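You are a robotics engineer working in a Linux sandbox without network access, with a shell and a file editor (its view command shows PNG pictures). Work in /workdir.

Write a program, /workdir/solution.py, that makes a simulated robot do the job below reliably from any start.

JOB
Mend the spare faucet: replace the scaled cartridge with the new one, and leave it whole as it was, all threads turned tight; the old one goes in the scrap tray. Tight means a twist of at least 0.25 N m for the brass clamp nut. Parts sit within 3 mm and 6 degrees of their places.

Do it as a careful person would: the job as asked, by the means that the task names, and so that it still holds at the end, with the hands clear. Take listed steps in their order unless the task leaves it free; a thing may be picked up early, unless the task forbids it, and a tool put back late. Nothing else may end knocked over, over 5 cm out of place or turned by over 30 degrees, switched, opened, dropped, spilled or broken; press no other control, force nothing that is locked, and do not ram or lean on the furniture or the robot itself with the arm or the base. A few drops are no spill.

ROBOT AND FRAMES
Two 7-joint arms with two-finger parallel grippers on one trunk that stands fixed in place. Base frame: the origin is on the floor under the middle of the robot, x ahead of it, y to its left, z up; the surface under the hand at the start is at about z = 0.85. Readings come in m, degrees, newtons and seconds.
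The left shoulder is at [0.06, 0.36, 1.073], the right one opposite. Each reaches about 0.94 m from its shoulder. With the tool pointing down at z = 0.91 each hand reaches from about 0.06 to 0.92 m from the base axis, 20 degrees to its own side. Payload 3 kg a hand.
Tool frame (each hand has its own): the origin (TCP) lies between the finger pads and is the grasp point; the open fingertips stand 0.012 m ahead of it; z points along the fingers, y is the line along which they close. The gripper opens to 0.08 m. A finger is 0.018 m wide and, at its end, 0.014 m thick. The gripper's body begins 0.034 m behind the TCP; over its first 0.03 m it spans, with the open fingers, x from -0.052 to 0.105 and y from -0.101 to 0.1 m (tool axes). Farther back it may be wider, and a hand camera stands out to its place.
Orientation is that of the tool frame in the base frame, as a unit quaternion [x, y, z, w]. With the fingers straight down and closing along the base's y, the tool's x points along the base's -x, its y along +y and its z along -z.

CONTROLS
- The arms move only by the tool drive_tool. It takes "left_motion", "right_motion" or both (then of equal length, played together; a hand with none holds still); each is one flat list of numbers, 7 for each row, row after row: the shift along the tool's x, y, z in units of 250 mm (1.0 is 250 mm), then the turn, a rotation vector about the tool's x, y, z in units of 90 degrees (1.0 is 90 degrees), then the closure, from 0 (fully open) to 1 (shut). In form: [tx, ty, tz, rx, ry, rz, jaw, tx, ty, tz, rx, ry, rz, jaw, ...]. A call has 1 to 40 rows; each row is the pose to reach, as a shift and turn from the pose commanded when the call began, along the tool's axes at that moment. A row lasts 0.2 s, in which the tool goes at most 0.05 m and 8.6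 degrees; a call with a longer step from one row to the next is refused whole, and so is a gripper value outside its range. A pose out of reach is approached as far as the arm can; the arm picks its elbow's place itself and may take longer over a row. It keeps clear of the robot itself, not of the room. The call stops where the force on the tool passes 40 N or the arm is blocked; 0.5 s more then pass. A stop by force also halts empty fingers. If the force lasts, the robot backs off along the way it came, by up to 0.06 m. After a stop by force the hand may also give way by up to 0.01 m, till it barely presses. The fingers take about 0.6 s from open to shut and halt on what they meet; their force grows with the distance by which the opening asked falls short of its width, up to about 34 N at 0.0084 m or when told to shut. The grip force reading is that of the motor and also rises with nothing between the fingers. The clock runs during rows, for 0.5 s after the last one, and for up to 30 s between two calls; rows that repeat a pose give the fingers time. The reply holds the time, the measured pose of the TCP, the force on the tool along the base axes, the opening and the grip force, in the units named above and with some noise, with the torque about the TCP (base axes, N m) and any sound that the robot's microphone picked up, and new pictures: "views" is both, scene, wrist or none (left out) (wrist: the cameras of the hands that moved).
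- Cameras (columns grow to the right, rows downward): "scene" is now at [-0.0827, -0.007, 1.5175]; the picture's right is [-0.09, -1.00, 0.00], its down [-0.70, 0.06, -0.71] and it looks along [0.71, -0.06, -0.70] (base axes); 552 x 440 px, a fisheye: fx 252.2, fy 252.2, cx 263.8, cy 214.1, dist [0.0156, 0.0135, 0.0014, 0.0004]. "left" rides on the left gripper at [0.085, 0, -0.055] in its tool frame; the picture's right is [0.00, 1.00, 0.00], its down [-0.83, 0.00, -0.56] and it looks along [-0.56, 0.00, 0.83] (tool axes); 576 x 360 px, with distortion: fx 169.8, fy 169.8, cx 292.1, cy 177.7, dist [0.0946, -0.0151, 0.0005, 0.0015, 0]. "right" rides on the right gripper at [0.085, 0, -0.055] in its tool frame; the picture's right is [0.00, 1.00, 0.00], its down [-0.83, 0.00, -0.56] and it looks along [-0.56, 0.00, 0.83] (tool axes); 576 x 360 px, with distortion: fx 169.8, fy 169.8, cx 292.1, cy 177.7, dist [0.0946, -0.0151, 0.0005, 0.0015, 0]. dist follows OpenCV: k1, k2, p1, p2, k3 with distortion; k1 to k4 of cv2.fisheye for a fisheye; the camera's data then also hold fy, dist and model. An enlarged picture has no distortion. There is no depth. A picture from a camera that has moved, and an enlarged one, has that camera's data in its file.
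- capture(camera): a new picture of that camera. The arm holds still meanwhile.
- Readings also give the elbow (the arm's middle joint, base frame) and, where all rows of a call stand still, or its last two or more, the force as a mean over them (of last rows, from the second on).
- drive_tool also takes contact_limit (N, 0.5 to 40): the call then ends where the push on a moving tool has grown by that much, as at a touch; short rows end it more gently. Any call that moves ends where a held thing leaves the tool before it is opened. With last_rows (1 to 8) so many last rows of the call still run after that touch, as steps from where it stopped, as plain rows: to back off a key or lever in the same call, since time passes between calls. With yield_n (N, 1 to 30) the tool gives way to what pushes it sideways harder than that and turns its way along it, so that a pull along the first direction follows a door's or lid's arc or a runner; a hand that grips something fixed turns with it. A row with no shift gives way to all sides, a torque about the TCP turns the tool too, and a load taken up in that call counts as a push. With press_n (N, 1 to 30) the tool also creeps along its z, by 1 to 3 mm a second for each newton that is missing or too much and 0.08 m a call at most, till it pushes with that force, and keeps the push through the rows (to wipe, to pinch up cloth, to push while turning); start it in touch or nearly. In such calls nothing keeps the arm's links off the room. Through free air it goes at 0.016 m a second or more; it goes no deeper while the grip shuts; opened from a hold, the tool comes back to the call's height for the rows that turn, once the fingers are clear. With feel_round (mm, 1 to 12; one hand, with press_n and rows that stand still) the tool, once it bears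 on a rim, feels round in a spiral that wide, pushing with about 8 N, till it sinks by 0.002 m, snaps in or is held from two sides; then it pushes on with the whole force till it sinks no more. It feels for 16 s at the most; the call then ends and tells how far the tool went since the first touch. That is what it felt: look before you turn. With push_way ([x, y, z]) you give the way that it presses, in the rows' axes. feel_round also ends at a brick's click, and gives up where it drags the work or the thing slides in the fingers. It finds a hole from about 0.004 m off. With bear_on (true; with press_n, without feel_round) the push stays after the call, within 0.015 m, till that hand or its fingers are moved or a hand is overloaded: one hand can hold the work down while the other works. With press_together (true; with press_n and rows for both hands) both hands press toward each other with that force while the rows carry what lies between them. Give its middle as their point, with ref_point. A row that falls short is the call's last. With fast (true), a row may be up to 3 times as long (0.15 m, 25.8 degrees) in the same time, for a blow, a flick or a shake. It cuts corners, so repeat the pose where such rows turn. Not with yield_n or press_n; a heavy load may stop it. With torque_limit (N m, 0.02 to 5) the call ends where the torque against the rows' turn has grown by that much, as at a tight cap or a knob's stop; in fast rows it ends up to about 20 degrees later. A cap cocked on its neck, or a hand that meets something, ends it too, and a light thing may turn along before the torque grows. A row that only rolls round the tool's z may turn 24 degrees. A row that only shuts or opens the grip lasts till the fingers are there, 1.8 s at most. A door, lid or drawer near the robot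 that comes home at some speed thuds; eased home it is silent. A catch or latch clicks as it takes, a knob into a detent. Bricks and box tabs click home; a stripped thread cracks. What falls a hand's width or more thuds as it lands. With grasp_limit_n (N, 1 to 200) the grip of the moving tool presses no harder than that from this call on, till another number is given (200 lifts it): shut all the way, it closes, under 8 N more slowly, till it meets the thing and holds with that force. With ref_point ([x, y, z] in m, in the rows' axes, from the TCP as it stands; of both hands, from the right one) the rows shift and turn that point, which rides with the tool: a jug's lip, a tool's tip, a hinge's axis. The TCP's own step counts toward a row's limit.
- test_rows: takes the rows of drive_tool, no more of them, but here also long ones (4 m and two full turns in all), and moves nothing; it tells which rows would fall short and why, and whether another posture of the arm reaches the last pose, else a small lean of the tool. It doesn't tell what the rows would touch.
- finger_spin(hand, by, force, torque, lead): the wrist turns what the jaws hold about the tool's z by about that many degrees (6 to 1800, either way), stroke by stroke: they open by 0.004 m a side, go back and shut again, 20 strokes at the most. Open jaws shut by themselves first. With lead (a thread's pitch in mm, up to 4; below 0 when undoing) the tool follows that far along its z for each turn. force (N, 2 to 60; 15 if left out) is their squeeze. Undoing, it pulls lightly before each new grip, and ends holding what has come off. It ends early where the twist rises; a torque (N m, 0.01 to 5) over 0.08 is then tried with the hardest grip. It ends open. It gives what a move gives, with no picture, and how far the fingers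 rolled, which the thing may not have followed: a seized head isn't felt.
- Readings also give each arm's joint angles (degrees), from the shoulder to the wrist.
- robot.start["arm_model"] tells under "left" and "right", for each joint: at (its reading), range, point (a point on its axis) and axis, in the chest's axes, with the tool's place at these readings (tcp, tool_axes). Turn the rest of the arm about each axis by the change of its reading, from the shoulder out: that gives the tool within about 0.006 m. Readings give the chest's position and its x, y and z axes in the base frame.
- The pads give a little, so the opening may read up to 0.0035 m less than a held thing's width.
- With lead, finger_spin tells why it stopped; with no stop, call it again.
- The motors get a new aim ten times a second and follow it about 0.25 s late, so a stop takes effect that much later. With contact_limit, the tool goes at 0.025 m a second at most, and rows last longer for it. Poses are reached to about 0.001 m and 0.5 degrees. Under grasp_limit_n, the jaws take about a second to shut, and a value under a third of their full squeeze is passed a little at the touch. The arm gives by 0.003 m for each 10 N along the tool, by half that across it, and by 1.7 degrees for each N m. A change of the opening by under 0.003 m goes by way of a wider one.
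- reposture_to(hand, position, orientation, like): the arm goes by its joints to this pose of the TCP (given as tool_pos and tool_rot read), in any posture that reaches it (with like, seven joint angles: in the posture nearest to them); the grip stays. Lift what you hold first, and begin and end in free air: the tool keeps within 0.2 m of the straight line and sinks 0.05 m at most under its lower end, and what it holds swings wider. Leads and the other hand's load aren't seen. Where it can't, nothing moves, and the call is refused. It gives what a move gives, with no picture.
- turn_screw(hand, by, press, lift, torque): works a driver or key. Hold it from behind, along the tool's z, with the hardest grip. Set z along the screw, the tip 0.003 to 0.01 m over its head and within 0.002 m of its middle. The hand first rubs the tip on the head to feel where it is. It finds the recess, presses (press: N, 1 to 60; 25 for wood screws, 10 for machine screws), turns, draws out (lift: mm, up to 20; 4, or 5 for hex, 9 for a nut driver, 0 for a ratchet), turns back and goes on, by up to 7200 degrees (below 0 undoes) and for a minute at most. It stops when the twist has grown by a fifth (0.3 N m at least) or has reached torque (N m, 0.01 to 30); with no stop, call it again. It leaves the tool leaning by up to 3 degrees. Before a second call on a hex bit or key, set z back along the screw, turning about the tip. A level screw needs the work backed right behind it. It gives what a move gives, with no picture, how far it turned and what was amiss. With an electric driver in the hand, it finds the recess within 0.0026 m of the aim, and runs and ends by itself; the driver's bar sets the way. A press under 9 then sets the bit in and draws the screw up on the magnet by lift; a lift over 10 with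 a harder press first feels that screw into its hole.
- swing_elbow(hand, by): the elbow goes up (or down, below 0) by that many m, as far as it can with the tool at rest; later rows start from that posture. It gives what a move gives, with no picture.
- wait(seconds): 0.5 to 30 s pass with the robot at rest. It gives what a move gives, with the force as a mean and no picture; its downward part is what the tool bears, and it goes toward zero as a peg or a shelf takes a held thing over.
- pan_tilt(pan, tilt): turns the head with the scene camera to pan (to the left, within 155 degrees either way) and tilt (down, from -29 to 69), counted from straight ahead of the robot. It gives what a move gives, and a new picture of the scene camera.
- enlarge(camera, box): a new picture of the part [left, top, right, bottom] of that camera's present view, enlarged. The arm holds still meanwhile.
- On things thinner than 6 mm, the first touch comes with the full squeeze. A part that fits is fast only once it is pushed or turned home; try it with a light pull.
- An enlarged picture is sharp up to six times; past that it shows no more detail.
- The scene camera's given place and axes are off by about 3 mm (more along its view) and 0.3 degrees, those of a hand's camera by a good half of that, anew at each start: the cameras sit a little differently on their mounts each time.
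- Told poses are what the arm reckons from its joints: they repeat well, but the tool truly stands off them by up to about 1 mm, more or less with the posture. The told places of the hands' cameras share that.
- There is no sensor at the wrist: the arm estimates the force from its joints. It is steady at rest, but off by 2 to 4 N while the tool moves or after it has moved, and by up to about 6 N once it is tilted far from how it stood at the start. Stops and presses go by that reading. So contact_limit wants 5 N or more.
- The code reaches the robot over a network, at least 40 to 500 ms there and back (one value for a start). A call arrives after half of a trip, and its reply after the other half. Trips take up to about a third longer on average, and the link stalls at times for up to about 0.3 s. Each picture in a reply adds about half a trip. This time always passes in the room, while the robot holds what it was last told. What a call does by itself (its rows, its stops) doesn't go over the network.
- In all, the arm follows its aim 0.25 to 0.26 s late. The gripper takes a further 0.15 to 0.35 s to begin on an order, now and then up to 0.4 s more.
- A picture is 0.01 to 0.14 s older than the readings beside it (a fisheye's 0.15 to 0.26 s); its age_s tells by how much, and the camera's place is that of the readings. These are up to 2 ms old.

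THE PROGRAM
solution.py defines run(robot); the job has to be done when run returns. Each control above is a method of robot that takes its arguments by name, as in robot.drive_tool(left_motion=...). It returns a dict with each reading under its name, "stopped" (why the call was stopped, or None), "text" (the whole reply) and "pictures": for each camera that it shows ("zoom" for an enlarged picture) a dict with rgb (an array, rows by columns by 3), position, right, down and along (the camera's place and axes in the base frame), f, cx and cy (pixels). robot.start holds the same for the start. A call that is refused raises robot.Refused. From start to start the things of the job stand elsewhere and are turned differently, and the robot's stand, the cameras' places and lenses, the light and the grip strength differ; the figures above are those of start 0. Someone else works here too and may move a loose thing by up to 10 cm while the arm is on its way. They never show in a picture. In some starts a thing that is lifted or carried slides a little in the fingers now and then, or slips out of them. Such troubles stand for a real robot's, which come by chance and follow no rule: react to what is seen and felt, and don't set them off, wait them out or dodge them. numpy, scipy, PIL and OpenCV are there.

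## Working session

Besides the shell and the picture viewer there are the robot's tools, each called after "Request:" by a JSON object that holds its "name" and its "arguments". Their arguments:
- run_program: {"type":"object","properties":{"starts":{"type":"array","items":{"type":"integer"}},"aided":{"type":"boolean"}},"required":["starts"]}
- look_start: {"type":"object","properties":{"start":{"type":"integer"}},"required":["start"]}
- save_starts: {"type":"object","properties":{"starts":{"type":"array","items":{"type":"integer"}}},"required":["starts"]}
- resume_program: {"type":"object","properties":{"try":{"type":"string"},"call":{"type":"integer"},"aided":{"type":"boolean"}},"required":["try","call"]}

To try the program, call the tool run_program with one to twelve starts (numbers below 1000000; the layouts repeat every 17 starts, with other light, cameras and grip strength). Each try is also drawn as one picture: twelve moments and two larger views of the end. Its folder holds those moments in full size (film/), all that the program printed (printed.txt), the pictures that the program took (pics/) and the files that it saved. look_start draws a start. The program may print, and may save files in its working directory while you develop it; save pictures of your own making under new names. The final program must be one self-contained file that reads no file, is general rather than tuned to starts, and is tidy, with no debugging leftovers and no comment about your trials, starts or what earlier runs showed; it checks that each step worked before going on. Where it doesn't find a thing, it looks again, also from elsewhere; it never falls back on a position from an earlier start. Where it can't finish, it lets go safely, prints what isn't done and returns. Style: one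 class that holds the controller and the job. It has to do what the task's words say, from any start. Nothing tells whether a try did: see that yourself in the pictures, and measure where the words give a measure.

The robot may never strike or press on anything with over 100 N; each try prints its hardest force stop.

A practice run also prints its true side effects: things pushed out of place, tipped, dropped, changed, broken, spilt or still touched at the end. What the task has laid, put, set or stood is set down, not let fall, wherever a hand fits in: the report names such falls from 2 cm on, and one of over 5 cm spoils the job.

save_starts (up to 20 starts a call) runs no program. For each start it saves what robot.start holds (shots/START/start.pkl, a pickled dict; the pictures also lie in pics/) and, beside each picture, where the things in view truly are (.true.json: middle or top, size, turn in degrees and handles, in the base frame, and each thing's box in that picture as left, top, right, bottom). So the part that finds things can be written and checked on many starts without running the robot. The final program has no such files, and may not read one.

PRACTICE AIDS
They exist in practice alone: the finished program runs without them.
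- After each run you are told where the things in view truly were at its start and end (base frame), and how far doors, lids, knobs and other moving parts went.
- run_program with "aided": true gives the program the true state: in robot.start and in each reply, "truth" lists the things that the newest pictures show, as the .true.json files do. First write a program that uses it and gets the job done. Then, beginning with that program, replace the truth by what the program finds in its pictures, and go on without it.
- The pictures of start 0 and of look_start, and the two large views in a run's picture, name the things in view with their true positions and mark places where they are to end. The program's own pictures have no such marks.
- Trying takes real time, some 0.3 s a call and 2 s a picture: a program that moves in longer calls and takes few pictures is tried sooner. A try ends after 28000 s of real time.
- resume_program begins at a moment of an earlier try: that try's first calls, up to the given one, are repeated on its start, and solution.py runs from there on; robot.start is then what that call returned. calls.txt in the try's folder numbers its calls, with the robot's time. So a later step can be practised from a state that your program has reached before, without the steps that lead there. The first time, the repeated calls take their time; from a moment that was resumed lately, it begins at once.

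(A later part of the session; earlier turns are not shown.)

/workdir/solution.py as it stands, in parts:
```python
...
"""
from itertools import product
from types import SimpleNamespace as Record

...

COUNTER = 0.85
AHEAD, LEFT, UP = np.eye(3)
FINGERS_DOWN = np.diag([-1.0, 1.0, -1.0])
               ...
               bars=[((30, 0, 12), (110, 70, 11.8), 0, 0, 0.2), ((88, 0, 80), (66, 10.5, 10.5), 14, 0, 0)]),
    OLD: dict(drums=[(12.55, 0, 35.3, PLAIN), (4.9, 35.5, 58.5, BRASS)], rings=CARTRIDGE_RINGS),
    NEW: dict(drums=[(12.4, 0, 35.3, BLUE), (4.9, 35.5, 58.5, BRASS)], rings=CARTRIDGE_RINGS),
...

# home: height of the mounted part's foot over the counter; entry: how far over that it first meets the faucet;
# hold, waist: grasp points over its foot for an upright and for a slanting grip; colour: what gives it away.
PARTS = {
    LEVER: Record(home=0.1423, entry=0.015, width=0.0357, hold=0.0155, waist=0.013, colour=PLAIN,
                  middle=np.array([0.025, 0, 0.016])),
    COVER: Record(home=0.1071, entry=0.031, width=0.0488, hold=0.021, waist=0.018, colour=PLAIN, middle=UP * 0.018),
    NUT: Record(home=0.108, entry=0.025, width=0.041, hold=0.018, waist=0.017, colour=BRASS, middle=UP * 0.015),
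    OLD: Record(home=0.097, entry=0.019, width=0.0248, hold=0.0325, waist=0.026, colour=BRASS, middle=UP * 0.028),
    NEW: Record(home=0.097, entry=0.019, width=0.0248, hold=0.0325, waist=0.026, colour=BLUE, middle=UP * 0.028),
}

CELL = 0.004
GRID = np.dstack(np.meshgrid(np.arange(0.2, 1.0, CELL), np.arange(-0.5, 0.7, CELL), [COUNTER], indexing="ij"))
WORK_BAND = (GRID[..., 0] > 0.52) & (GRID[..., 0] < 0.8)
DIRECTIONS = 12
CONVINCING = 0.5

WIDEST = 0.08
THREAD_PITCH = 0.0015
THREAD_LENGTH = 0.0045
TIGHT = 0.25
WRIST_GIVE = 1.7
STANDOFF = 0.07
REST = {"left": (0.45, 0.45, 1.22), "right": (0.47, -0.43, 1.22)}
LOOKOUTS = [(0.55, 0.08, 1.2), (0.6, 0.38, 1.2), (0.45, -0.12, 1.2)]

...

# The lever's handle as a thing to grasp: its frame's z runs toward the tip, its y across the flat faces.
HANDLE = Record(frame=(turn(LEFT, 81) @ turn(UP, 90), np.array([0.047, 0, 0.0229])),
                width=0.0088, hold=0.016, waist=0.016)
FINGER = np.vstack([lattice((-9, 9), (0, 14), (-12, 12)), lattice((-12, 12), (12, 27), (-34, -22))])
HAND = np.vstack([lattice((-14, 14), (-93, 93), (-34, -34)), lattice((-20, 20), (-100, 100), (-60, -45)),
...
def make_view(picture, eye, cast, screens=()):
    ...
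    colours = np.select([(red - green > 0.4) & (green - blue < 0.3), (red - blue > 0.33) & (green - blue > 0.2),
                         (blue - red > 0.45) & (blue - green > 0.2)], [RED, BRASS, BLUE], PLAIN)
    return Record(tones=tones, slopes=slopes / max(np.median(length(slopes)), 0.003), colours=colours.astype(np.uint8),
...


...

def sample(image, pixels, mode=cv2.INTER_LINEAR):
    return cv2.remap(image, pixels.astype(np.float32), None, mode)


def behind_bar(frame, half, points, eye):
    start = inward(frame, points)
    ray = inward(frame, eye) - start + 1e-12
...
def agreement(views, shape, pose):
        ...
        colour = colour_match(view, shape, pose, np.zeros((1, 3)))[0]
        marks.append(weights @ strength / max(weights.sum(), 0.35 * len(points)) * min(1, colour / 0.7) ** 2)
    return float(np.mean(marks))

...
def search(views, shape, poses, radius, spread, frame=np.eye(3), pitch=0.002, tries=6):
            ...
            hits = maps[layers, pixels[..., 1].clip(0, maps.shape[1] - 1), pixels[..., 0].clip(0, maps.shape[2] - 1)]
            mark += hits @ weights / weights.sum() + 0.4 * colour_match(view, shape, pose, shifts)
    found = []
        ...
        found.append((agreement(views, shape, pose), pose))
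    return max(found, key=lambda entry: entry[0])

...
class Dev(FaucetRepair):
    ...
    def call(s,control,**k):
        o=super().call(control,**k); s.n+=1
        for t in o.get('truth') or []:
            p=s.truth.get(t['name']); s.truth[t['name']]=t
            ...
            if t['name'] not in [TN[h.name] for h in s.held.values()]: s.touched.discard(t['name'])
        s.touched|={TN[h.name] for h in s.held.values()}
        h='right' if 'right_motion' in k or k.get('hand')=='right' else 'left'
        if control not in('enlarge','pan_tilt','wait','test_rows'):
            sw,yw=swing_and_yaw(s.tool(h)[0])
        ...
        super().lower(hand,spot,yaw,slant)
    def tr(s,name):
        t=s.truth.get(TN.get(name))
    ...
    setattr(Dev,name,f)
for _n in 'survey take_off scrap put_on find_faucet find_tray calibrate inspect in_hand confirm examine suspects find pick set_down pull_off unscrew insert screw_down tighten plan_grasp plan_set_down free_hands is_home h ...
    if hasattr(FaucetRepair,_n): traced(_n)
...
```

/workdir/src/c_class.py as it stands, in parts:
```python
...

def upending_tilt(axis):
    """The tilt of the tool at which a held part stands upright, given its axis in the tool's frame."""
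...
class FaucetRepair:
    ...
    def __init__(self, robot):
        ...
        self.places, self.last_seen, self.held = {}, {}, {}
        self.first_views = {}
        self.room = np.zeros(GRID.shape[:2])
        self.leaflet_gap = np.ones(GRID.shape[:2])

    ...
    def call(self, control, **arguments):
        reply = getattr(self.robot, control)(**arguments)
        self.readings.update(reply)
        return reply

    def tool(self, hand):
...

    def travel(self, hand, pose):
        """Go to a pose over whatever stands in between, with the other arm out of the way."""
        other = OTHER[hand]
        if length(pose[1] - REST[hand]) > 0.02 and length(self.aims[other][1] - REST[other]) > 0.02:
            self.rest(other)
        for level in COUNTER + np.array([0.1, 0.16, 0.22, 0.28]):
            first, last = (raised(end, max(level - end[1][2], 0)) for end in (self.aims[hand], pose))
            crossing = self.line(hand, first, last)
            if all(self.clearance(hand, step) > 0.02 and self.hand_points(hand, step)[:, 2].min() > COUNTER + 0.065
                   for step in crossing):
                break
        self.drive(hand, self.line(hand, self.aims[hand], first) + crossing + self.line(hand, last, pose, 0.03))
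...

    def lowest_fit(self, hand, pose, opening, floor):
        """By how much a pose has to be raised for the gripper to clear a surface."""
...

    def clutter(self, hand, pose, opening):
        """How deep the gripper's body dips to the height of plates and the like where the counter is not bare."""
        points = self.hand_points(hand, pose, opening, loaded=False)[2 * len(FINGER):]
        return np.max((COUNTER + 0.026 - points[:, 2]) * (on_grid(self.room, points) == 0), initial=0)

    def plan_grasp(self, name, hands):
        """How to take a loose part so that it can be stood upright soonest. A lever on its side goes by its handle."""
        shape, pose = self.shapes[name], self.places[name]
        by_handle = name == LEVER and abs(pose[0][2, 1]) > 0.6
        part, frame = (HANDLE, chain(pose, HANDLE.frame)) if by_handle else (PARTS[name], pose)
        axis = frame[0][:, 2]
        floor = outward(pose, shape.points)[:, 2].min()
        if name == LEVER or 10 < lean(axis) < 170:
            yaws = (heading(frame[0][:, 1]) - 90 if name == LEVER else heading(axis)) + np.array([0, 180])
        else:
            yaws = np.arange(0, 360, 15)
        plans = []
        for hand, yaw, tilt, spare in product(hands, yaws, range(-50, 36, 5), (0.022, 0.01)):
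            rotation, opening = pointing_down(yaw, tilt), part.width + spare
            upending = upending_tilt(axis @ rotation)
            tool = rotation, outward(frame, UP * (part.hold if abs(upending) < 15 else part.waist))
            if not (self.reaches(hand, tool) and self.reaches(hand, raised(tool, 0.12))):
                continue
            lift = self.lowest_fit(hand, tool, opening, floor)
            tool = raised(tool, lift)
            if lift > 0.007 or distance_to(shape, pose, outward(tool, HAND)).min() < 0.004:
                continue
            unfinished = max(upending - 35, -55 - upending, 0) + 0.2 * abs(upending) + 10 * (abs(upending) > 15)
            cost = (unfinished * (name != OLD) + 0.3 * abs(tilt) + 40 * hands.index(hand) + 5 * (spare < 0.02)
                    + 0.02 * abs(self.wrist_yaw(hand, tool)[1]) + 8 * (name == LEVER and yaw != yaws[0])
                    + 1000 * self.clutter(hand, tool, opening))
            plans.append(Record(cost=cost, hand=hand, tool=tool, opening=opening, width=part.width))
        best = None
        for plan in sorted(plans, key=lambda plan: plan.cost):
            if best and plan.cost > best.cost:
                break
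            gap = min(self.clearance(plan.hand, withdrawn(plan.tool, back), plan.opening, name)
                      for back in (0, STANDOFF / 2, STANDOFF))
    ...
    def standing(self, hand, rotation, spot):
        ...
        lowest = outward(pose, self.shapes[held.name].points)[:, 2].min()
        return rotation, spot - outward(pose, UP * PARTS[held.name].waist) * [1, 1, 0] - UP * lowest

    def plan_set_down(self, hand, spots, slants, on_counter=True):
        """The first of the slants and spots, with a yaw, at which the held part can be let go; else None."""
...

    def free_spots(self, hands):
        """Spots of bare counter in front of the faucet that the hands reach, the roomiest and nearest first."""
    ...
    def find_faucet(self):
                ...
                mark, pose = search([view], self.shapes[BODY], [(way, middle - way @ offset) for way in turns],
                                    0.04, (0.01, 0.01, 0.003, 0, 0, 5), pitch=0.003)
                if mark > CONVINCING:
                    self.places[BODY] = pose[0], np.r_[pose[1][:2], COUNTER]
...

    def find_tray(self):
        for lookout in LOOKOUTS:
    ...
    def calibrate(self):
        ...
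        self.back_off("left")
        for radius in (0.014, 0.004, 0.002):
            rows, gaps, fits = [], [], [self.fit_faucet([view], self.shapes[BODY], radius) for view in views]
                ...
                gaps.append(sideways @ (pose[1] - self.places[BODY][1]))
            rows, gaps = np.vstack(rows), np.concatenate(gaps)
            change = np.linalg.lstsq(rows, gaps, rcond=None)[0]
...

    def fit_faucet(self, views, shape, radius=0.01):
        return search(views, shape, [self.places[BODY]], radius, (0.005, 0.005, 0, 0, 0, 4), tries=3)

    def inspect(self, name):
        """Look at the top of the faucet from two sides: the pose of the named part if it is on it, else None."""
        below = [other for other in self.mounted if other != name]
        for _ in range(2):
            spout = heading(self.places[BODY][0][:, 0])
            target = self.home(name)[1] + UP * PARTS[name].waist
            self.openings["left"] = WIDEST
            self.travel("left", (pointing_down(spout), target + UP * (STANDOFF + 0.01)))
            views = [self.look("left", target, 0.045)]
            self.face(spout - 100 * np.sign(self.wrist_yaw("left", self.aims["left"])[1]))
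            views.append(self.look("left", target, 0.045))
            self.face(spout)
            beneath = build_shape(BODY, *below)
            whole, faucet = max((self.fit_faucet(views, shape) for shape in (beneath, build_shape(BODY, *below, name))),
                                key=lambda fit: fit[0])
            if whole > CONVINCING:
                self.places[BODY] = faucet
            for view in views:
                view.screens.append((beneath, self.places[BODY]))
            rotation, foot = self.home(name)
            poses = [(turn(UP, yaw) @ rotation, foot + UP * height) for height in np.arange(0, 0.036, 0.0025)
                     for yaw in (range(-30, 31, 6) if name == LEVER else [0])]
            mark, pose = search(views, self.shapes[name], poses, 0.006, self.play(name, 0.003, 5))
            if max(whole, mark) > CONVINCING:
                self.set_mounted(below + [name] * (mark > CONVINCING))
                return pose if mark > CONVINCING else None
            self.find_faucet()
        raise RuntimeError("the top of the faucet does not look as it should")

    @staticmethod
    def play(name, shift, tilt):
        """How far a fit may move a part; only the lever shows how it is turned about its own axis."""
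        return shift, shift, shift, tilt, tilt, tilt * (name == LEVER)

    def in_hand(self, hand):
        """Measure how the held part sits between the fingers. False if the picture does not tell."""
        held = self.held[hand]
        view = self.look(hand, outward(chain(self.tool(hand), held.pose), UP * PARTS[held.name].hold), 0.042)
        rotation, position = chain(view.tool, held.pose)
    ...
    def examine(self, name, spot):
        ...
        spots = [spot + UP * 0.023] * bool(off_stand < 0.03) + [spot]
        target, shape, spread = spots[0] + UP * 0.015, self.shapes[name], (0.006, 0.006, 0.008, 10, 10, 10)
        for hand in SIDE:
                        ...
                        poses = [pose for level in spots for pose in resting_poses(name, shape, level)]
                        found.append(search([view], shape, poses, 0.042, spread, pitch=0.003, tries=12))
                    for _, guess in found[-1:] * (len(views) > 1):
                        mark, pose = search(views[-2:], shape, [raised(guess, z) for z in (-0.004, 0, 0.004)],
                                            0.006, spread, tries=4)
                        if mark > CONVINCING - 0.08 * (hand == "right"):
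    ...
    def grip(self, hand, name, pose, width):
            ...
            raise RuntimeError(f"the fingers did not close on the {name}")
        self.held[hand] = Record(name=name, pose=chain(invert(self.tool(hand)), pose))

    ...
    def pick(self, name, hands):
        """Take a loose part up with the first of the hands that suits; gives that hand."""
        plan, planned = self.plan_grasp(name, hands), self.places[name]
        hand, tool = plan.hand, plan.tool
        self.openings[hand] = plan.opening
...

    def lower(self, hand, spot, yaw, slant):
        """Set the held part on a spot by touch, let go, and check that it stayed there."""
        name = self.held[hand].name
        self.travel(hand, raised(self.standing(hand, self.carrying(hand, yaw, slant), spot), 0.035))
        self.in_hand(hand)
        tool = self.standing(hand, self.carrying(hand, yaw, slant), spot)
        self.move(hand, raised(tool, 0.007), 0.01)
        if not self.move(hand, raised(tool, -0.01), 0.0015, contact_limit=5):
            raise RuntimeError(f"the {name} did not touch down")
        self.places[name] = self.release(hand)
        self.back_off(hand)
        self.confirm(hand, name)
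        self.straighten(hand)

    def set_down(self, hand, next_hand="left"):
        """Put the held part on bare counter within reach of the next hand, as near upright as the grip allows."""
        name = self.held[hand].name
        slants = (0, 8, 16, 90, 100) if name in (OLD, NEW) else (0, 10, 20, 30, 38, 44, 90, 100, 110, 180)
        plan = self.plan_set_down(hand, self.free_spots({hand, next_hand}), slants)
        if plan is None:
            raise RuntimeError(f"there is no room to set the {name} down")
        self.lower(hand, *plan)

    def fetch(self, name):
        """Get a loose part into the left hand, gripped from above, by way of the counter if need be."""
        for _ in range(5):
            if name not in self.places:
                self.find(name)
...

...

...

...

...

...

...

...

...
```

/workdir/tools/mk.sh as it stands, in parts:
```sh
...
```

View /workdir/v/a.png

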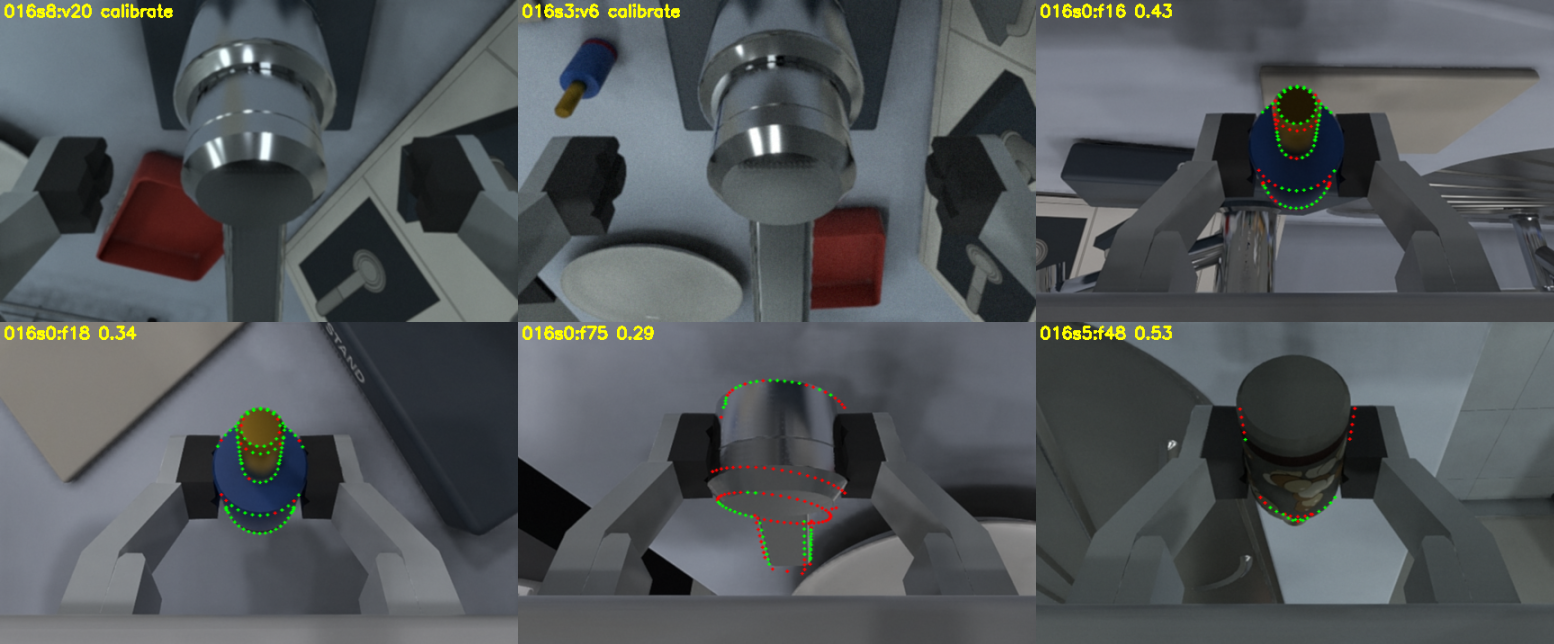

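```bash
cd /workdir; cat > /tmp/cal.py <<'E'
import sys; sys.path[:0]=['/workdir/tools']
from sv import *
shape=build_shape(BODY,OLD,NUT,COVER,LEVER)
for run in [f'016_start{s}' for s in (0,2,3,4,5,6,8,10,13,14,15,16)]+[f'015_start{s}' for s in (1,7,9,12)]:
    R=rec(run); views=[view_of(run,i) for i in (3,4,5,6)]
    body=R['fits'][0]['pose']; body=body[0],np.r_[body[1][:2],COUNTER]; err=np.zeros(3); top=body[1]+UP*.162
    for radius in (0.014,0.002):
        fits=[search([v],shape,[raised(body,z) for z in ((-.004,0,.004) if radius>.01 else (0,))],radius,(.005,.005,.005,0,0,4),tries=4) for v in views]
        rows,gaps=[],[]
        for v,(_,pose) in zip(views,fits):
            ray=unit(top-v.eye); S=np.eye(3)-0.7*np.outer(ray,ray)
            rows.append(S@np.c_[AHEAD,LEFT,-v.tool[0]]); gaps.append(S@(pose[1]-body[1]))
        rows,gaps=np.vstack(rows),np.concatenate(gaps); ch=np.linalg.lstsq(rows,gaps,rcond=None)[0]
        body=fits[0][1][0],body[1]+np.r_[ch[:2],0]; err+=ch[2:]
        for v in views: v.eye=v.eye+v.tool[0]@ch[2:]
    T=views[0].e['truth']['chrome cover']['centre']
    old=[l for l in open(f'runs/{run}/log.txt') if '< calibrate' in l][0].split('calibrate')[1].split('cpu')[0]
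    print(run,err*1e3,old,'res',round(abs(rows@ch-gaps).max()*1e3,2),np.array([m for m,_ in fits]),np.array([search([v],shape,[body],0.002,(.005,.005,0,0,0,4),tries=2)[0] for v in views]),(body[1]-T)[:2]*1e3)
E
python3 /tmp/cal.py; cat > /tmp/a.py <<'E'
import sys; sys.path[:0]=['/workdir/tools']
from sv import *
for run,n in (('016_start0',16),('016_start0',18),('016_start0',19),('016_start5',48)):
    f=rec(run)['fits'][n]; v=view_of(run,f['views'][0],f['eyes'][0])
    P,_,w,g,st=find_edges(v,f['shape'],f['pose'],1.5)
    print(f"{f['mark']:.2f} e{w@st/w.sum():.2f} {w.sum():.0f}/{len(P)} c{colour_match(v,f['shape'],f['pose'],np.zeros((1,3)))[0]:.2f}")
E
python3 /tmp/a.py
```

```text
016_start0 [-0.66 -0.23 -1.12]   [-0.8 -0.2 -0.8]  res 0.21 [0.84 0.78 0.81 0.81] [0.84 0.78 0.81 0.82] [ 0.16 -0.13]
016_start2 [ 0.09  1.76 -2.41]   [-0.2  1.8 -1.9]  res 0.21 [0.87 0.81 0.84 0.82] [0.88 0.81 0.84 0.81] [-0.46  0.24]
016_start3 [-1.22  1.43 -2.31]   [-1.4  1.4 -2. ]  res 0.27 [0.73 0.63 0.73 0.7 ] [0.73 0.65 0.74 0.69] [-0.2   0.96]
016_start4 [ 0.05 -0.03  0.58]   [ 0.4 -0.1 -0.1]  res 0.16 [0.82 0.78 0.77 0.83] [0.83 0.79 0.77 0.83] [-0.56 -0.52]
016_start5 [-2.49  0.71  2.53]   [-2.6  0.7  2.7]  res 0.16 [0.81 0.72 0.78 0.78] [0.79 0.72 0.78 0.78] [-0.62  0.7 ]
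016_start6 [-0.75 -2.47 -2.15]   [-1.1 -2.5 -1.7]  res 0.17 [0.84 0.75 0.76 0.81] [0.84 0.75 0.76 0.81] [-0.37 -0.4 ]
016_start8 [ 1.48  0.13 -2.53]   [ 0.7 -0.1 -1.4]  res 0.19 [0.74 0.74 0.73 0.73] [0.74 0.75 0.74 0.72] [0.44 0.56]
016_start10 [-2.99 -1.24  0.91]   [-3.9 -1.2  2.5]  res 0.37 [0.84 0.78 0.81 0.84] [0.83 0.77 0.8  0.82] [0.34 1.02]
016_start13 [-0.8  -0.08  0.94]   [-0.5 -0.1  0.5]  res 0.2 [0.83 0.73 0.79 0.82] [0.84 0.73 0.79 0.82] [ 0.22 -0.28]
016_start14 [ 1.52  0.99 -1.51]   [ 1.5  1.  -1.4]  res 0.23 [0.85 0.78 0.8  0.8 ] [0.86 0.78 0.8  0.78] [-0.09  0.39]
016_start15 [-0.32 -1.44 -0.94]   [-0.4 -1.4 -0.7]  res 0.13 [0.88 0.76 0.8  0.83] [0.89 0.76 0.8  0.83] [ 0.28 -0.3 ]
016_start16 [-1.17  2.12  0.72]   [-0.9  2.1  0.3]  res 0.09 [0.82 0.77 0.82 0.79] [0.84 0.76 0.83 0.79] [ 0.05 -1.07]
015_start1 [0.1  2.15 0.96]   [0.4 2.2 0.5]  res 0.12 [0.84 0.74 0.78 0.79] [0.85 0.75 0.78 0.79] [ 0.41 -0.79]
015_start7 [ 2.04  0.08 -1.53]   [ 2.3  0.1 -1.8]  res 0.14 [0.8  0.81 0.86 0.76] [0.83 0.8  0.86 0.75] [-0.44  0.07]
015_start9 [-0.42  0.62  1.22]   [0.2 0.6 0.3]  res 0.2 [0.81 0.8  0.82 0.76] [0.85 0.8  0.82 0.75] [-0.74 -0.11]
015_start12 [-3.67 -2.1   1.99]   [-3.4 -2.1  1.6]  res 0.19 [0.83 0.78 0.84 0.81] [0.82 0.78 0.84 0.81] [ 0.75 -0.2 ]
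0.43 e0.75 89/136 c0.53
0.34 e0.83 93/136 c0.45
0.48 e0.48 105/137 c0.85
0.53 e0.53 24/50 c0.92
```

```bash
cd /workdir; cat > /tmp/a.py <<'E'
import sys; sys.path[:0]=['/workdir/tools']
from sv import *
new,nut=build_shape(NEW),build_shape(NUT)
for run in [f'016_start{s}' for s in (0,2,3,4,5,6,10,13,14,15,16)]+[f'015_start{s}' for s in (1,7,9,12)]:
    R=rec(run); o={BLUE:[],BRASS:[],PLAIN:[]}; cm={BLUE:[],BRASS:[],PLAIN:[]}
    for n,f in enumerate(R['fits']):
        sh=f['shape']
        if f['mark']<.33 or len(sh.drums)>2: continue
        kind=np.bincount(sh.colours).argmax()
        e=R['views'][f['views'][0]]; v=view_of(run,f['views'][0],f['eyes'][0])
        keep=exposed(sh,sh.spots,inward(f['pose'],v.eye))&(sh.colours==kind); P=outward(f['pose'],sh.spots[keep]); P=P[in_sight(v,P)]
        if len(P)<5: continue
        L=sample(log_colours(e['pic'])-e['cast'],project(v,P)[None])[0]
        o[kind].append(np.median(np.c_[L[:,0]-L[:,2],L[:,1]-L[:,2]],0)); cm[kind].append(colour_match(v,sh,f['pose'],np.zeros((1,3)))[0])
    b,r,p=(np.array(o[k]) for k in (BLUE,BRASS,PLAIN))
    print(run[4:],'blue',b.max(0),f'{min(cm[BLUE]):.2f}','brass',r.min(0),f'{min(cm[BRASS]):.2f}','plain',p.min(0),p.max(0),f'{min(cm[PLAIN]):.2f}',e['cast'])
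E
python3 /tmp/a.py
```

```text
start0 blue [-0.31 -0.22] 0.45 brass [0.66 0.48] 0.73 plain [-0.11 -0.06] [0.27 0.11] 0.85 [-0.02 -0.01  0.02]
start2 blue [-0.56 -0.36] 0.64 brass [0.65 0.5 ] 0.76 plain [-0.12 -0.07] [0.35 0.11] 0.85 [-0.01  0.01  0.  ]
start3 blue [-0.55 -0.35] 0.69 brass [0.65 0.48] 0.76 plain [-0.11 -0.06] [0.22 0.09] 0.88 [-0.05  0.01  0.03]
start4 blue [-0.5  -0.33] 0.64 brass [0.7  0.52] 0.78 plain [-0.06 -0.04] [0.34 0.13] 0.79 [-0. -0. -0.]
start5 blue [-0.67 -0.41] 0.74 brass [0.68 0.51] 0.79 plain [-0.08 -0.05] [0.13 0.1 ] 0.82 [-0.06  0.02  0.04]
start6 blue [-0.74 -0.43] 0.74 brass [0.68 0.5 ] 0.78 plain [-0.11 -0.06] [0.29 0.11] 0.87 [-0.06  0.01  0.05]
start10 blue [-0.7  -0.42] 0.74 brass [0.67 0.5 ] 0.71 plain [-0.12 -0.07] [0.39 0.11] 0.80 [-0.05 -0.01  0.06]
start13 blue [-0.57 -0.37] 0.69 brass [0.7  0.53] 0.78 plain [-0.11 -0.06] [0.26 0.11] 0.69 [-0.  0.  0.]
start14 blue [-0.61 -0.39] 0.76 brass [0.67 0.51] 0.79 plain [-0.12 -0.07] [0.24 0.11] 0.85 [-0.02  0.01  0.01]
start15 blue [-0.59 -0.37] 0.73 brass [0.69 0.51] 0.80 plain [-0.09 -0.05] [0.34 0.11] 0.84 [-0.03 -0.    0.03]
start16 blue [-0.5  -0.33] 0.64 brass [0.63 0.46] 0.76 plain [-0.13 -0.07] [0.29 0.12] 0.83 [-0.03  0.01  0.01]
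start1 blue [-0.6  -0.37] 0.77 brass [0.71 0.53] 0.80 plain [-0.07 -0.05] [0.31 0.12] 0.82 [-0.04 -0.    0.04]
start7 blue [-0.46 -0.31] 0.59 brass [0.73 0.52] 0.82 plain [-0.06 -0.04] [0.3  0.11] 0.88 [-0.07  0.    0.06]
start9 blue [-0.56 -0.34] 0.64 brass [0.67 0.5 ] 0.78 plain [-0.11 -0.07] [0.22 0.09] 0.90 [-0.04  0.01  0.03]
start12 blue [-0.65 -0.4 ] 0.78 brass [0.63 0.48] 0.78 plain [-0.13 -0.08] [0.26 0.09] 0.89 [-0.04  0.02  0.02]
```

```bash
cd /workdir; grep -c snap runs/016_*/log.txt | cut -d: -f2 | xargs; cp -r src /tmp/src_016; python3 - <<'E'
import sys; sys.path.insert(0,'tools')
from ed import *
# ---------- head
a=A.s.index('# home: height'); b=A.s.index('CELL = ')
A.s=A.s[:a]+'''# home: height of the mounted part's foot over the counter; entry: how far over that it first meets the faucet;
# hold: height of the usual grasp point over its foot; colour: what gives it away from afar.
PARTS = {
    LEVER: Record(home=0.1423, entry=0.015, width=0.0357, hold=0.0155, colour=PLAIN, middle=AHEAD * 0.025 + UP * 0.016),
    COVER: Record(home=0.1071, entry=0.031, width=0.0488, hold=0.021, colour=PLAIN, middle=UP * 0.018),
    NUT: Record(home=0.108, entry=0.025, width=0.041, hold=0.018, colour=BRASS, middle=UP * 0.015),
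    OLD: Record(home=0.097, entry=0.019, width=0.0248, hold=0.0325, colour=BRASS, middle=UP * 0.028),
    NEW: Record(home=0.097, entry=0.019, width=0.0248, hold=0.0325, colour=BLUE, middle=UP * 0.028),
}

# Other grips, for a part that lies where the usual one does not fit. squeeze: the only direction in which the
# fingers can close, if there is just one; tip: what should point up when it is set down; rise: extra height.
CARTRIDGE_GRIPS = [Grip(UP * 0.049, 0.0097, tip=UP, cost=100), Grip(UP * 0.03, 0.06, squeeze=UP, cost=220)]
SPARE_GRIPS = {
    LEVER: [Grip((0.063, 0, 0.0254), 0.0088, squeeze=(-0.156, 0, 0.988), tip=AHEAD, cost=100),
            Grip((0.055, 0, 0.0242), 0.018, squeeze=LEFT, cost=220), Grip(UP * 0.013, 0.026, squeeze=UP, cost=220)],
    COVER: [Grip(UP * 0.0176, 0.0352, squeeze=UP, rise=0.018, cost=220)],
    NUT: [Grip(UP * 0.0146, 0.029, squeeze=UP, rise=0.014, cost=220)],
    OLD: CARTRIDGE_GRIPS,
    NEW: CARTRIDGE_GRIPS,
}

'''+A.s[b:]
a=A.s.index("# The lever's handle as a thing"); b=A.s.index('FINGER = np')
A.s=A.s[:a]+A.s[b:]
A.swap('from itertools import product','from collections import namedtuple\nfrom itertools import product')
A.swap('COUNTER = 0.85\n','Grip = namedtuple("Grip", "point width squeeze tip rise cost", defaults=(None, None, 0, 0))\n\nCOUNTER = 0.85\n')
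A.swap('(12.55, 0, 35.3, PLAIN)','(12.4, 0, 35.3, PLAIN)')
A.swap('STANDOFF = 0.07\n','STANDOFF = 0.07\nHEADROOM = 0.065\n')
# ---------- vision
B.func('sample','''
def sample(image, pixels, mode=cv2.INTER_LINEAR):
    if not pixels.size:
        return np.zeros(pixels.shape[:-1] + image.shape[2:])
    return cv2.remap(image, pixels.astype(np.float32), None, mode)
''')
B.swap('(blue - red > 0.45) & (blue - green > 0.2)','(blue - red > 0.3) & (blue - green > 0.19)')
B.swap('0.35 * len(points)) * min(1, colour / 0.7) ** 2','0.35 * len(points), 20) * min(1, colour / 0.6) ** 2')
B.swap('hits @ weights / weights.sum() + 0.4','hits @ weights / max(weights.sum(), 20) + 0.4')
# ---------- class
C.func('upending_tilt','''
def perched_poses(name, home):
    """The ways in which a part can hang askew on top of the faucet."""
    hold = UP * PARTS[name].hold
    rotations = [turn(UP, yaw) @ turn(LEFT, tilt) for yaw in range(0, 360, 10) for tilt in (0, 10, 20, 30, 42, 55)]
    return [(rotation, home[1] + UP * height + hold - rotation @ hold)
            for rotation in rotations for height in np.arange(0, 0.05, 0.004)]


def grasps(name, pose):
    """The grips, tilts and tool poses that suit a loose part's shape, whatever stands round it."""
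    usual = Grip(UP * PARTS[name].hold, PARTS[name].width, tip=UP)
    for grip, yaw in product([usual] + SPARE_GRIPS[name], heading(pose[0][:, 1]) + np.arange(0, 360, 15)):
        level = turn(UP, yaw) @ AHEAD @ pose[0]
        squeeze = unit(level * [1, 1, 0] if grip.squeeze is None else np.multiply(grip.squeeze, level @ grip.squeeze))
        across = pose[0] @ squeeze
        if squeeze @ level < 0.85 or abs(wrap(heading(across) - yaw)) > 7.5 or name == LEVER and abs(squeeze[0]) > 0.53:
            continue
        down = unit(across * across[2] - UP)
        for tilt in range(-50, 36, 5):
            yield grip, (turn(across, -tilt) @ np.c_[np.cross(across, down), across, down],
                         outward(pose, np.array(grip.point)) + UP * grip.rise)
''')
C.swap('"""The grips, tilts and tool poses','"""The grips and tool poses')
C.method('travel','''
    def travel(self, hand, pose):
        """Go to a pose, as low as is safe over whatever stands in between, with the other arm out of the way."""
        other = OTHER[hand]
        if length(pose[1] - REST[hand]) > 0.02 and length(self.aims[other][1] - REST[other]) > 0.02:
            self.rest(other)
        steps = [self.aims[hand]] + self.line(hand, self.aims[hand], pose, 0.03)
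        lifts = np.pad([self.lift_needed(hand, step) for step in steps], 1)
        route = steps[:1] + [raised(step, lifts[i:i + 3].max()) for i, step in enumerate(steps)] + [pose]
        self.drive(hand, [row for start, end in zip(route, route[1:]) for row in self.line(hand, start, end)])
''')
C.swap('''    def lowest_fit(self''','''    def lift_needed(self, hand, pose):
        """How far over a pose the hand and its load pass clear of everything on the counter."""
        least = max(COUNTER + HEADROOM - self.hand_points(hand, pose)[:, 2].min(), 0)
        lift = max(COUNTER + 0.3 - pose[1][2], 0)
        while lift > least and (gap := self.clearance(hand, raised(pose, lift)) - 0.018) > 0.002:
            lift = max(lift - gap, least)
        return lift

    def lowest_fit(self''')
C.method('clutter','''
    def clutter(self, hand, pose, opening):
        """How deep the gripper dips to the height of plates and the like where the counter is not bare."""
        points = self.hand_points(hand, pose, opening, loaded=False)
        dips = np.maximum(COUNTER + 0.026 - points[:, 2], 0) * (on_grid(self.room, points) == 0)
        return dips[2 * len(FINGER):].max() + 0.05 * dips.max()
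''')
C.method('plan_grasp','''
    def plan_grasp(self, name, hands):
        """How to take a loose part so that it can be stood upright soonest; None if no hand gets at it."""
        shape, pose = self.shapes[name], self.places[name]
        floor = outward(pose, shape.points)[:, 2].min()
        plans = []
        for hand, (grip, tool), spare in product(hands, grasps(name, pose), (0.02, 0.01)):
            if not (self.reaches(hand, tool) and self.reaches(hand, raised(tool, 0.1))):
                continue
            opening = grip.width + spare
            lift = self.lowest_fit(hand, tool, opening, floor)
            tool = raised(tool, lift)
            if lift > 0.008 or distance_to(shape, pose, outward(tool, HAND)).min() < 0.004:
                continue
            tip = (UP if grip.tip is None or name == OLD else pose[0] @ grip.tip) @ tool[0]
            upending = np.degrees(np.arctan2(-tip[0], -tip[2]))
            cost = (grip.cost + max(upending - 35, -55 - upending, 0) / 2 + abs(upending) / 2
                    + 0.3 * lean(-tool[0][:, 2]) + 40 * hands.index(hand) + 5 * (spare < 0.02)
                    + 0.02 * abs(self.wrist_yaw(hand, tool)[1]) + 3000 * self.clutter(hand, tool, opening)
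                    + 8 * (name == LEVER) * length(tool[0][:, 1] - pose[0][:, 1]) ** 0.5)
            plans.append(Record(cost=cost, hand=hand, tool=tool, opening=opening, width=grip.width))
        best = None
        for plan in sorted(plans, key=lambda plan: plan.cost):
            if best and plan.cost > best.cost:
                break
            gap = min(self.clearance(plan.hand, withdrawn(plan.tool, back), plan.opening, name)
                      for back in (0, STANDOFF / 2, STANDOFF))
            plan.cost += 1000 * max(0.012 - gap, 0)
            if gap > 0.001 and (best is None or plan.cost < best.cost):
                best = plan
        return best
''')
C.swap('UP * PARTS[held.name].waist','UP * PARTS[held.name].hold')
C.method('free_spots','''
    def free_spots(self, hands, goal, wanted):
        """Spots of bare counter that the hands reach; first those near the goal that have the room wanted."""
        room = self.room.copy()
        for name in set(self.places) & set(PARTS):
            room = np.minimum(room, distance_to(self.shapes[name], self.places[name], GRID + UP * 0.02) - 0.015)
        usable = ((room > 0.026) & (GRID[..., 0] < self.places[BODY][1][0]))[::3, ::3]
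        spots, room = GRID[::3, ::3][usable], room[::3, ::3][usable]
        order = np.argsort(length(spots - goal) - 6 * np.minimum(room, wanted))
        return [spot for spot in spots[order] if all(0.36 < length((spot - self.shoulders[hand])[:2]) < 0.73
                                                     for hand in hands)][:150]
''')
C.swap('''                                    0.04, (0.01, 0.01, 0.003, 0, 0, 5), pitch=0.003)
                if mark > CONVINCING:''','''                                    0.04, (0.01, 0.01, 0.003, 0, 0, 5), pitch=0.003)
                if mark > CONVINCING - 0.1:''')
C.method('find_tray','''
    def find_tray(self, hands=tuple(SIDE)):
        """Locate the scrap tray from above, searching the counter for it if it is not where it was."""
        sightings = (red_tray(view, 0.02) for lookout in LOOKOUTS for view in self.overview(lookout))
        for guesses in ([self.places.pop(TRAY, None)], sightings):
            for _, middle in filter(None, guesses):
                for hand in hands:
                    way = unit((middle - self.shoulders[hand]) * [1, 1, 0])
                    tool = pointing_down(heading(way)), middle - 0.05 * way + UP * 0.2
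                    if not self.reaches(hand, tool):
                        continue
                    self.openings[hand] = WIDEST
                    self.travel(hand, tool)
                    pose = red_tray(self.look(hand, middle, 0.15), 0.024)
                    if pose:
                        self.places[TRAY] = pose
                        return
        raise RuntimeError("the scrap tray is not to be seen")
''')
a=C.s.index('        for radius in (0.014, 0.004, 0.002):'); b=C.s.index('            rows, gaps = np.vstack(rows)')
C.s=C.s[:a]+'''        for radius in (0.014, 0.002):
            poses = [raised(self.places[BODY], height) for height in (-0.004, 0, 0.004)]
            fits = [search([view], self.shapes[BODY], poses, radius, (0.005, 0.005, 0.005, 0, 0, 4)) for view in views]
            rows, gaps = [], []
            for view, (_, pose) in zip(views, fits):
                ray = unit(top - view.eye)
                trust = np.eye(3) - 0.7 * np.outer(ray, ray)
                rows.append(trust @ np.c_[AHEAD, LEFT, -view.tool[0]])
                gaps.append(trust @ (pose[1] - self.places[BODY][1]))
'''+C.s[b:]
C.method('inspect','''
    def inspect(self, name):
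        """Look at the top of the faucet from two sides: the named part's pose if it sits straight on it, else None."""
        below = [other for other in self.mounted if other != name]
        beneath, shape = build_shape(BODY, *below), self.shapes[name]
        for _ in range(2):
            spout = heading(self.places[BODY][0][:, 0])
            target = self.home(name)[1] + UP * PARTS[name].hold
            self.openings["left"] = WIDEST
            self.travel("left", (pointing_down(spout), target + UP * (STANDOFF + 0.01)))
            views = [self.look("left", target, 0.045)]
            self.face(spout - 100 * np.sign(self.wrist_yaw("left", self.aims["left"])[1]))
            views.append(self.look("left", target, 0.045))
            self.face(spout)
            whole, faucet = max(self.fit_faucet(views, beneath), self.fit_faucet(views, build_shape(BODY, *below, name)),
                                key=itemgetter(0))
            if whole > CONVINCING:
                self.places[BODY] = faucet
            for view in views:
                view.screens.append((beneath, self.places[BODY]))
            home = self.home(name)
            poses = [(turn(UP, yaw) @ home[0], home[1] + UP * height) for height in np.arange(0, 0.036, 0.0025)
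                     for yaw in (range(-30, 31, 6) if name == LEVER else [0])]
            mark, pose = search(views, shape, poses, 0.006, (0.003, 0.003, 0.003, 5, 5, 5 * (name == LEVER)))
            if mark < CONVINCING + 0.1:
                askew = search(views, shape, perched_poses(name, home), 0.015, ANY_WAY, pitch=0.003, tries=12)
                mark, pose = askew if askew[0] > mark + 0.05 else (mark, pose)
            if max(whole, mark) > CONVINCING:
                straight = mark > CONVINCING and lean(pose[0][:, 2]) < 8 and length((pose[1] - home[1])[:2]) < 0.004
                straight = straight and (name != LEVER or pose[0][:, 0] @ home[0][:, 0] > 0.8)
                self.set_mounted(below + [name] if straight else below)
                if mark > CONVINCING and not straight:
                    self.places[name] = pose
                return pose if straight else None
            self.find_faucet()
        raise RuntimeError("the top of the faucet does not look as it should")
''')
a=C.s.index('    @staticmethod\n    def play'); b=C.s.index('    def in_hand')
C.s=C.s[:a]+C.s[b:]
A.swap('CONVINCING = 0.5\n','CONVINCING = 0.5\nANY_WAY = (0.006, 0.006, 0.008, 10, 10, 10)\n')
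A.swap('from types','from operator import itemgetter\nfrom types')
B.swap('key=lambda entry: entry[0]','key=itemgetter(0)')
C.swap('target, shape, spread = spots[0] + UP * 0.015, self.shapes[name], (0.006, 0.006, 0.008, 10, 10, 10)','target, shape = spots[0] + UP * 0.015, self.shapes[name]')
C.swap('0.042, spread, pitch','0.042, ANY_WAY, pitch').swap('0.006, spread, tries=4','0.006, ANY_WAY, tries=4')
C.swap('''    def fit_faucet(self, views, shape, radius=0.01):
        return search(views, shape, [self.places[BODY]], radius,''','''    def fit_faucet(self, views, shape):
        return search(views, shape, [self.places[BODY]], 0.012,''')
C.swap('Record(name=name, pose=chain','Record(name=name, width=width, pose=chain')
C.swap('''        plan, planned = self.plan_grasp(name, hands), self.places[name]
''','''        if name not in self.places:
            self.find(name)
        plan, planned = self.plan_grasp(name, hands), self.places[name]
        if plan is None:
            del self.places[name]
            raise RuntimeError(f"no hand can get at the {name}")
''')
C.method('lower','''
    def lower(self, hand, spot, yaw, slant):
        """Set the held part on a spot by touch, let go, and check that it stayed there."""
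        name = self.held[hand].name
        self.travel(hand, raised(self.standing(hand, self.carrying(hand, yaw, slant), spot), HEADROOM))
        self.in_hand(hand)
        tool = self.standing(hand, self.carrying(hand, yaw, slant), spot)
        if self.move(hand, raised(tool, 0.014), 0.005, contact_limit=10):
            self.room = np.minimum(self.room, length(GRID - spot) - 0.03).clip(0)
            raise RuntimeError(f"something is in the way of the {name}")
        if not self.move(hand, raised(tool, -0.012), 0.002, contact_limit=5):
            raise RuntimeError(f"the {name} did not touch down")
        self.places[name] = self.release(hand)
        self.back_off(hand)
        self.confirm(hand, name)
        self.straighten(hand)
''')
C.method('set_down','''
    def set_down(self, hand, next_hand="left"):
        """Put the held part on bare counter within reach of the next hand, as near upright as the grip allows."""
        held = self.held[hand]
        slants = (0, 8, 16, 100) if held.name in (OLD, NEW) else (0, 10, 20, 30, 38, 44, 90, 100, 110, 180)
        spots = self.free_spots({hand, next_hand}, self.places[BODY if next_hand == "left" else TRAY][1],
                                0.045 if lean(-held.pose[0][:, 2]) < 20 else 0.08)
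        plan = self.plan_set_down(hand, spots, slants)
        if plan is None:
            raise RuntimeError(f"there is no room to set the {held.name} down")
        self.lower(hand, *plan)
''')
C.method('fetch','''
    def fetch(self, name):
        """Get a part into the left hand, gripped from above: off the faucet, or by way of the counter if need be."""
        seated = None if name in self.places else self.inspect(name)
        if seated:
            return self.pull_off(name, seated)
        for _ in range(5):
            hand = self.pick(name, ["left", "right"])
            held = self.held[hand]
            if hand == "left" and held.width == PARTS[name].width and lean(-held.pose[0][:, 2]) < 15:
                return
            self.set_down(hand)
        raise RuntimeError(f"the {name} cannot be brought upright")
''')
C.swap('''                if name != NUT:
                    self.push(tool[1][2])
                self.release("left")
                self.set_mounted(self.mounted + [name])
                return
''','''                if name != NUT:
                    self.push(tool[1][2])
                if name in (NEW, NUT) or self.snapped:
                    self.release("left")
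                    self.set_mounted(self.mounted + [name])
                    return
''')
C.swap('''            self.move("left", raised(tool, -0.003), 0.002, contact_limit=6)
''','''            self.snapped = False
            self.move("left", raised(tool, -0.003), 0.002, contact_limit=6)
''')
C.swap('''        self.readings.update(reply)
''','''        self.readings.update(reply)
        self.snapped |= "heard: snap" in reply["text"]
''')
C.swap('''        self.first_views = {}
''','''        self.first_views = {}
        self.snapped = False
''')
C.method('in_tray','''
    def in_tray(self, name):
        if name not in self.places:
            self.find(name)
        middle = inward(self.places[TRAY], outward(self.places[name], PARTS[name].middle))
        return (abs(middle) < (0.07, 0.05, 0.04)).all()
''')
C.method('plan_tray','''
    def plan_tray(self, hand):
        spots = outward(self.places[TRAY], np.array(list(product((0, -0.02, 0.02), (0, -0.01, 0.01), [0.004]))))
        return self.plan_set_down(hand, spots, (0, 100), on_counter=False)
''')
C.method('take_off','''
    def take_off(self, name):
        self.fetch(name)
        self.set_down("left")
        if name not in self.places:
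            self.find(name)
        return True
''')
C.method('scrap','''
    def scrap(self, name):
        """Set the part down in the tray, passing it over the counter to the hand that reaches there."""
        if TRAY not in self.places:
            self.find_tray()
        hands = sorted(SIDE, key=lambda side: length(self.shoulders[side] - self.places[TRAY][1]))
        hand, seated = "left", None if name in self.places else self.inspect(name)
        if seated:
            self.pull_off(name, seated)
        elif self.in_tray(name) and not self.plan_grasp(name, hands):
            return True
        else:
            hand = self.pick(name, hands)
        plan = self.plan_tray(hand)
        if plan is None:
            self.set_down(hand, OTHER[hand])
            return False
        self.lower(hand, *plan)
        self.find_tray([hand, OTHER[hand]])
        return self.in_tray(name)
''')
C.method('is_home','''
    def is_home(self, name):
        pose = self.inspect(name)
        if pose is None:
            return False
        rotation, shift = chain(invert(self.home(name)), pose)
        return length(shift) < 0.002 and length(rotation_vector(rotation) * [1, 1, name == LEVER]) < 4
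''')
C.method('put_on','''
    def put_on(self, name):
        self.fetch(name)
        self.insert(name)
        if name == NUT:
            self.screw_down()
        self.back_off("left")
        return self.is_home(name)
''')
C.swap("except (RuntimeError, LookupError, self.robot.Refused) as trouble:","except Exception as trouble:")
a=D.s.index('    def lower(s'); b=D.s.index('    def tr(s')
D.s=D.s[:a]+D.s[b:]
D.swap("pick set_down","pick lower set_down")
D.swap("        o=super().call(control,**k); s.n+=1\n","        s.touched|={TN[h.name] for h in s.held.values()}\n        o=super().call(control,**k); s.n+=1\n")
save()
E
tools/mk.sh; grep -n "waist\|upending_tilt" solution.py; cat > /tmp/a.py <<'E'
import sys; sys.path[:0]=['/workdir/tools']
from sv import *
import viz
exec(open('/workdir/src/c_class.py').read(),vars(viz)); from viz import *
order=[OLD,NUT,COVER,LEVER]
def test(run,ids,name,body):
    views=[view_of(run,i) for i in ids]; below=order[:order.index(name)]
    for v in views: v.screens=v.screens[:1]+[(build_shape(BODY,*below),body)]
    t=time.time(); m,p=search(views,build_shape(name),perched_poses(name,raised(body,PARTS[name].home)),.015,ANY_WAY,pitch=.003,tries=12)
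    return f'{name[-5:]} {m:.2f} z{p[1][2]*1e3:.0f} l{lean(p[0][:,2]):.0f} ({time.time()-t:.0f}s)'
print(test('016_start8',(29,30),LEVER,rec('016_start8')['fits'][44]['pose']))
for s in (2,4,10,15):
    run=f'016_start{s}'; R=rec(run); ids=[i for i,v in enumerate(R['views']) if v['by']=='inspect'][2+2*(s==15):]; body=R['fits'][16]['pose']
    print(s,[test(run,ids[2*k:2*k+2],n,body) for k,n in enumerate((LEVER,COVER,NUT))],[len(peaks(cv2.GaussianBlur(seen_from_above(view_of(run,i),view_of(run,i).colours==BLUE,.018)[0],(0,0),3.5),.04,.05,5)) for i in (0,1)])
E
python3 /tmp/a.py
```

```text
2 2 2 2 1 2 2 2 2 0 2 0
lever 0.61 z1003 l29 (7s)
2 ['lever 0.26 z1010 l45 (6s)', 'cover 0.28 z955 l2 (7s)', 'p nut 0.11 z959 l28 (5s)'] [1, 1]
4 ['lever 0.21 z995 l31 (6s)', 'cover 0.27 z956 l2 (7s)', 'p nut 0.11 z958 l15 (5s)'] [1, 1]
10 ['lever 0.24 z999 l42 (6s)', 'cover 0.23 z965 l55 (7s)', 'p nut 0.11 z960 l20 (5s)'] [1, 1]
15 ['lever 0.25 z1007 l55 (7s)', 'cover 0.35 z991 l55 (7s)', 'p nut 0.10 z958 l12 (6s)'] [1, 1]
```

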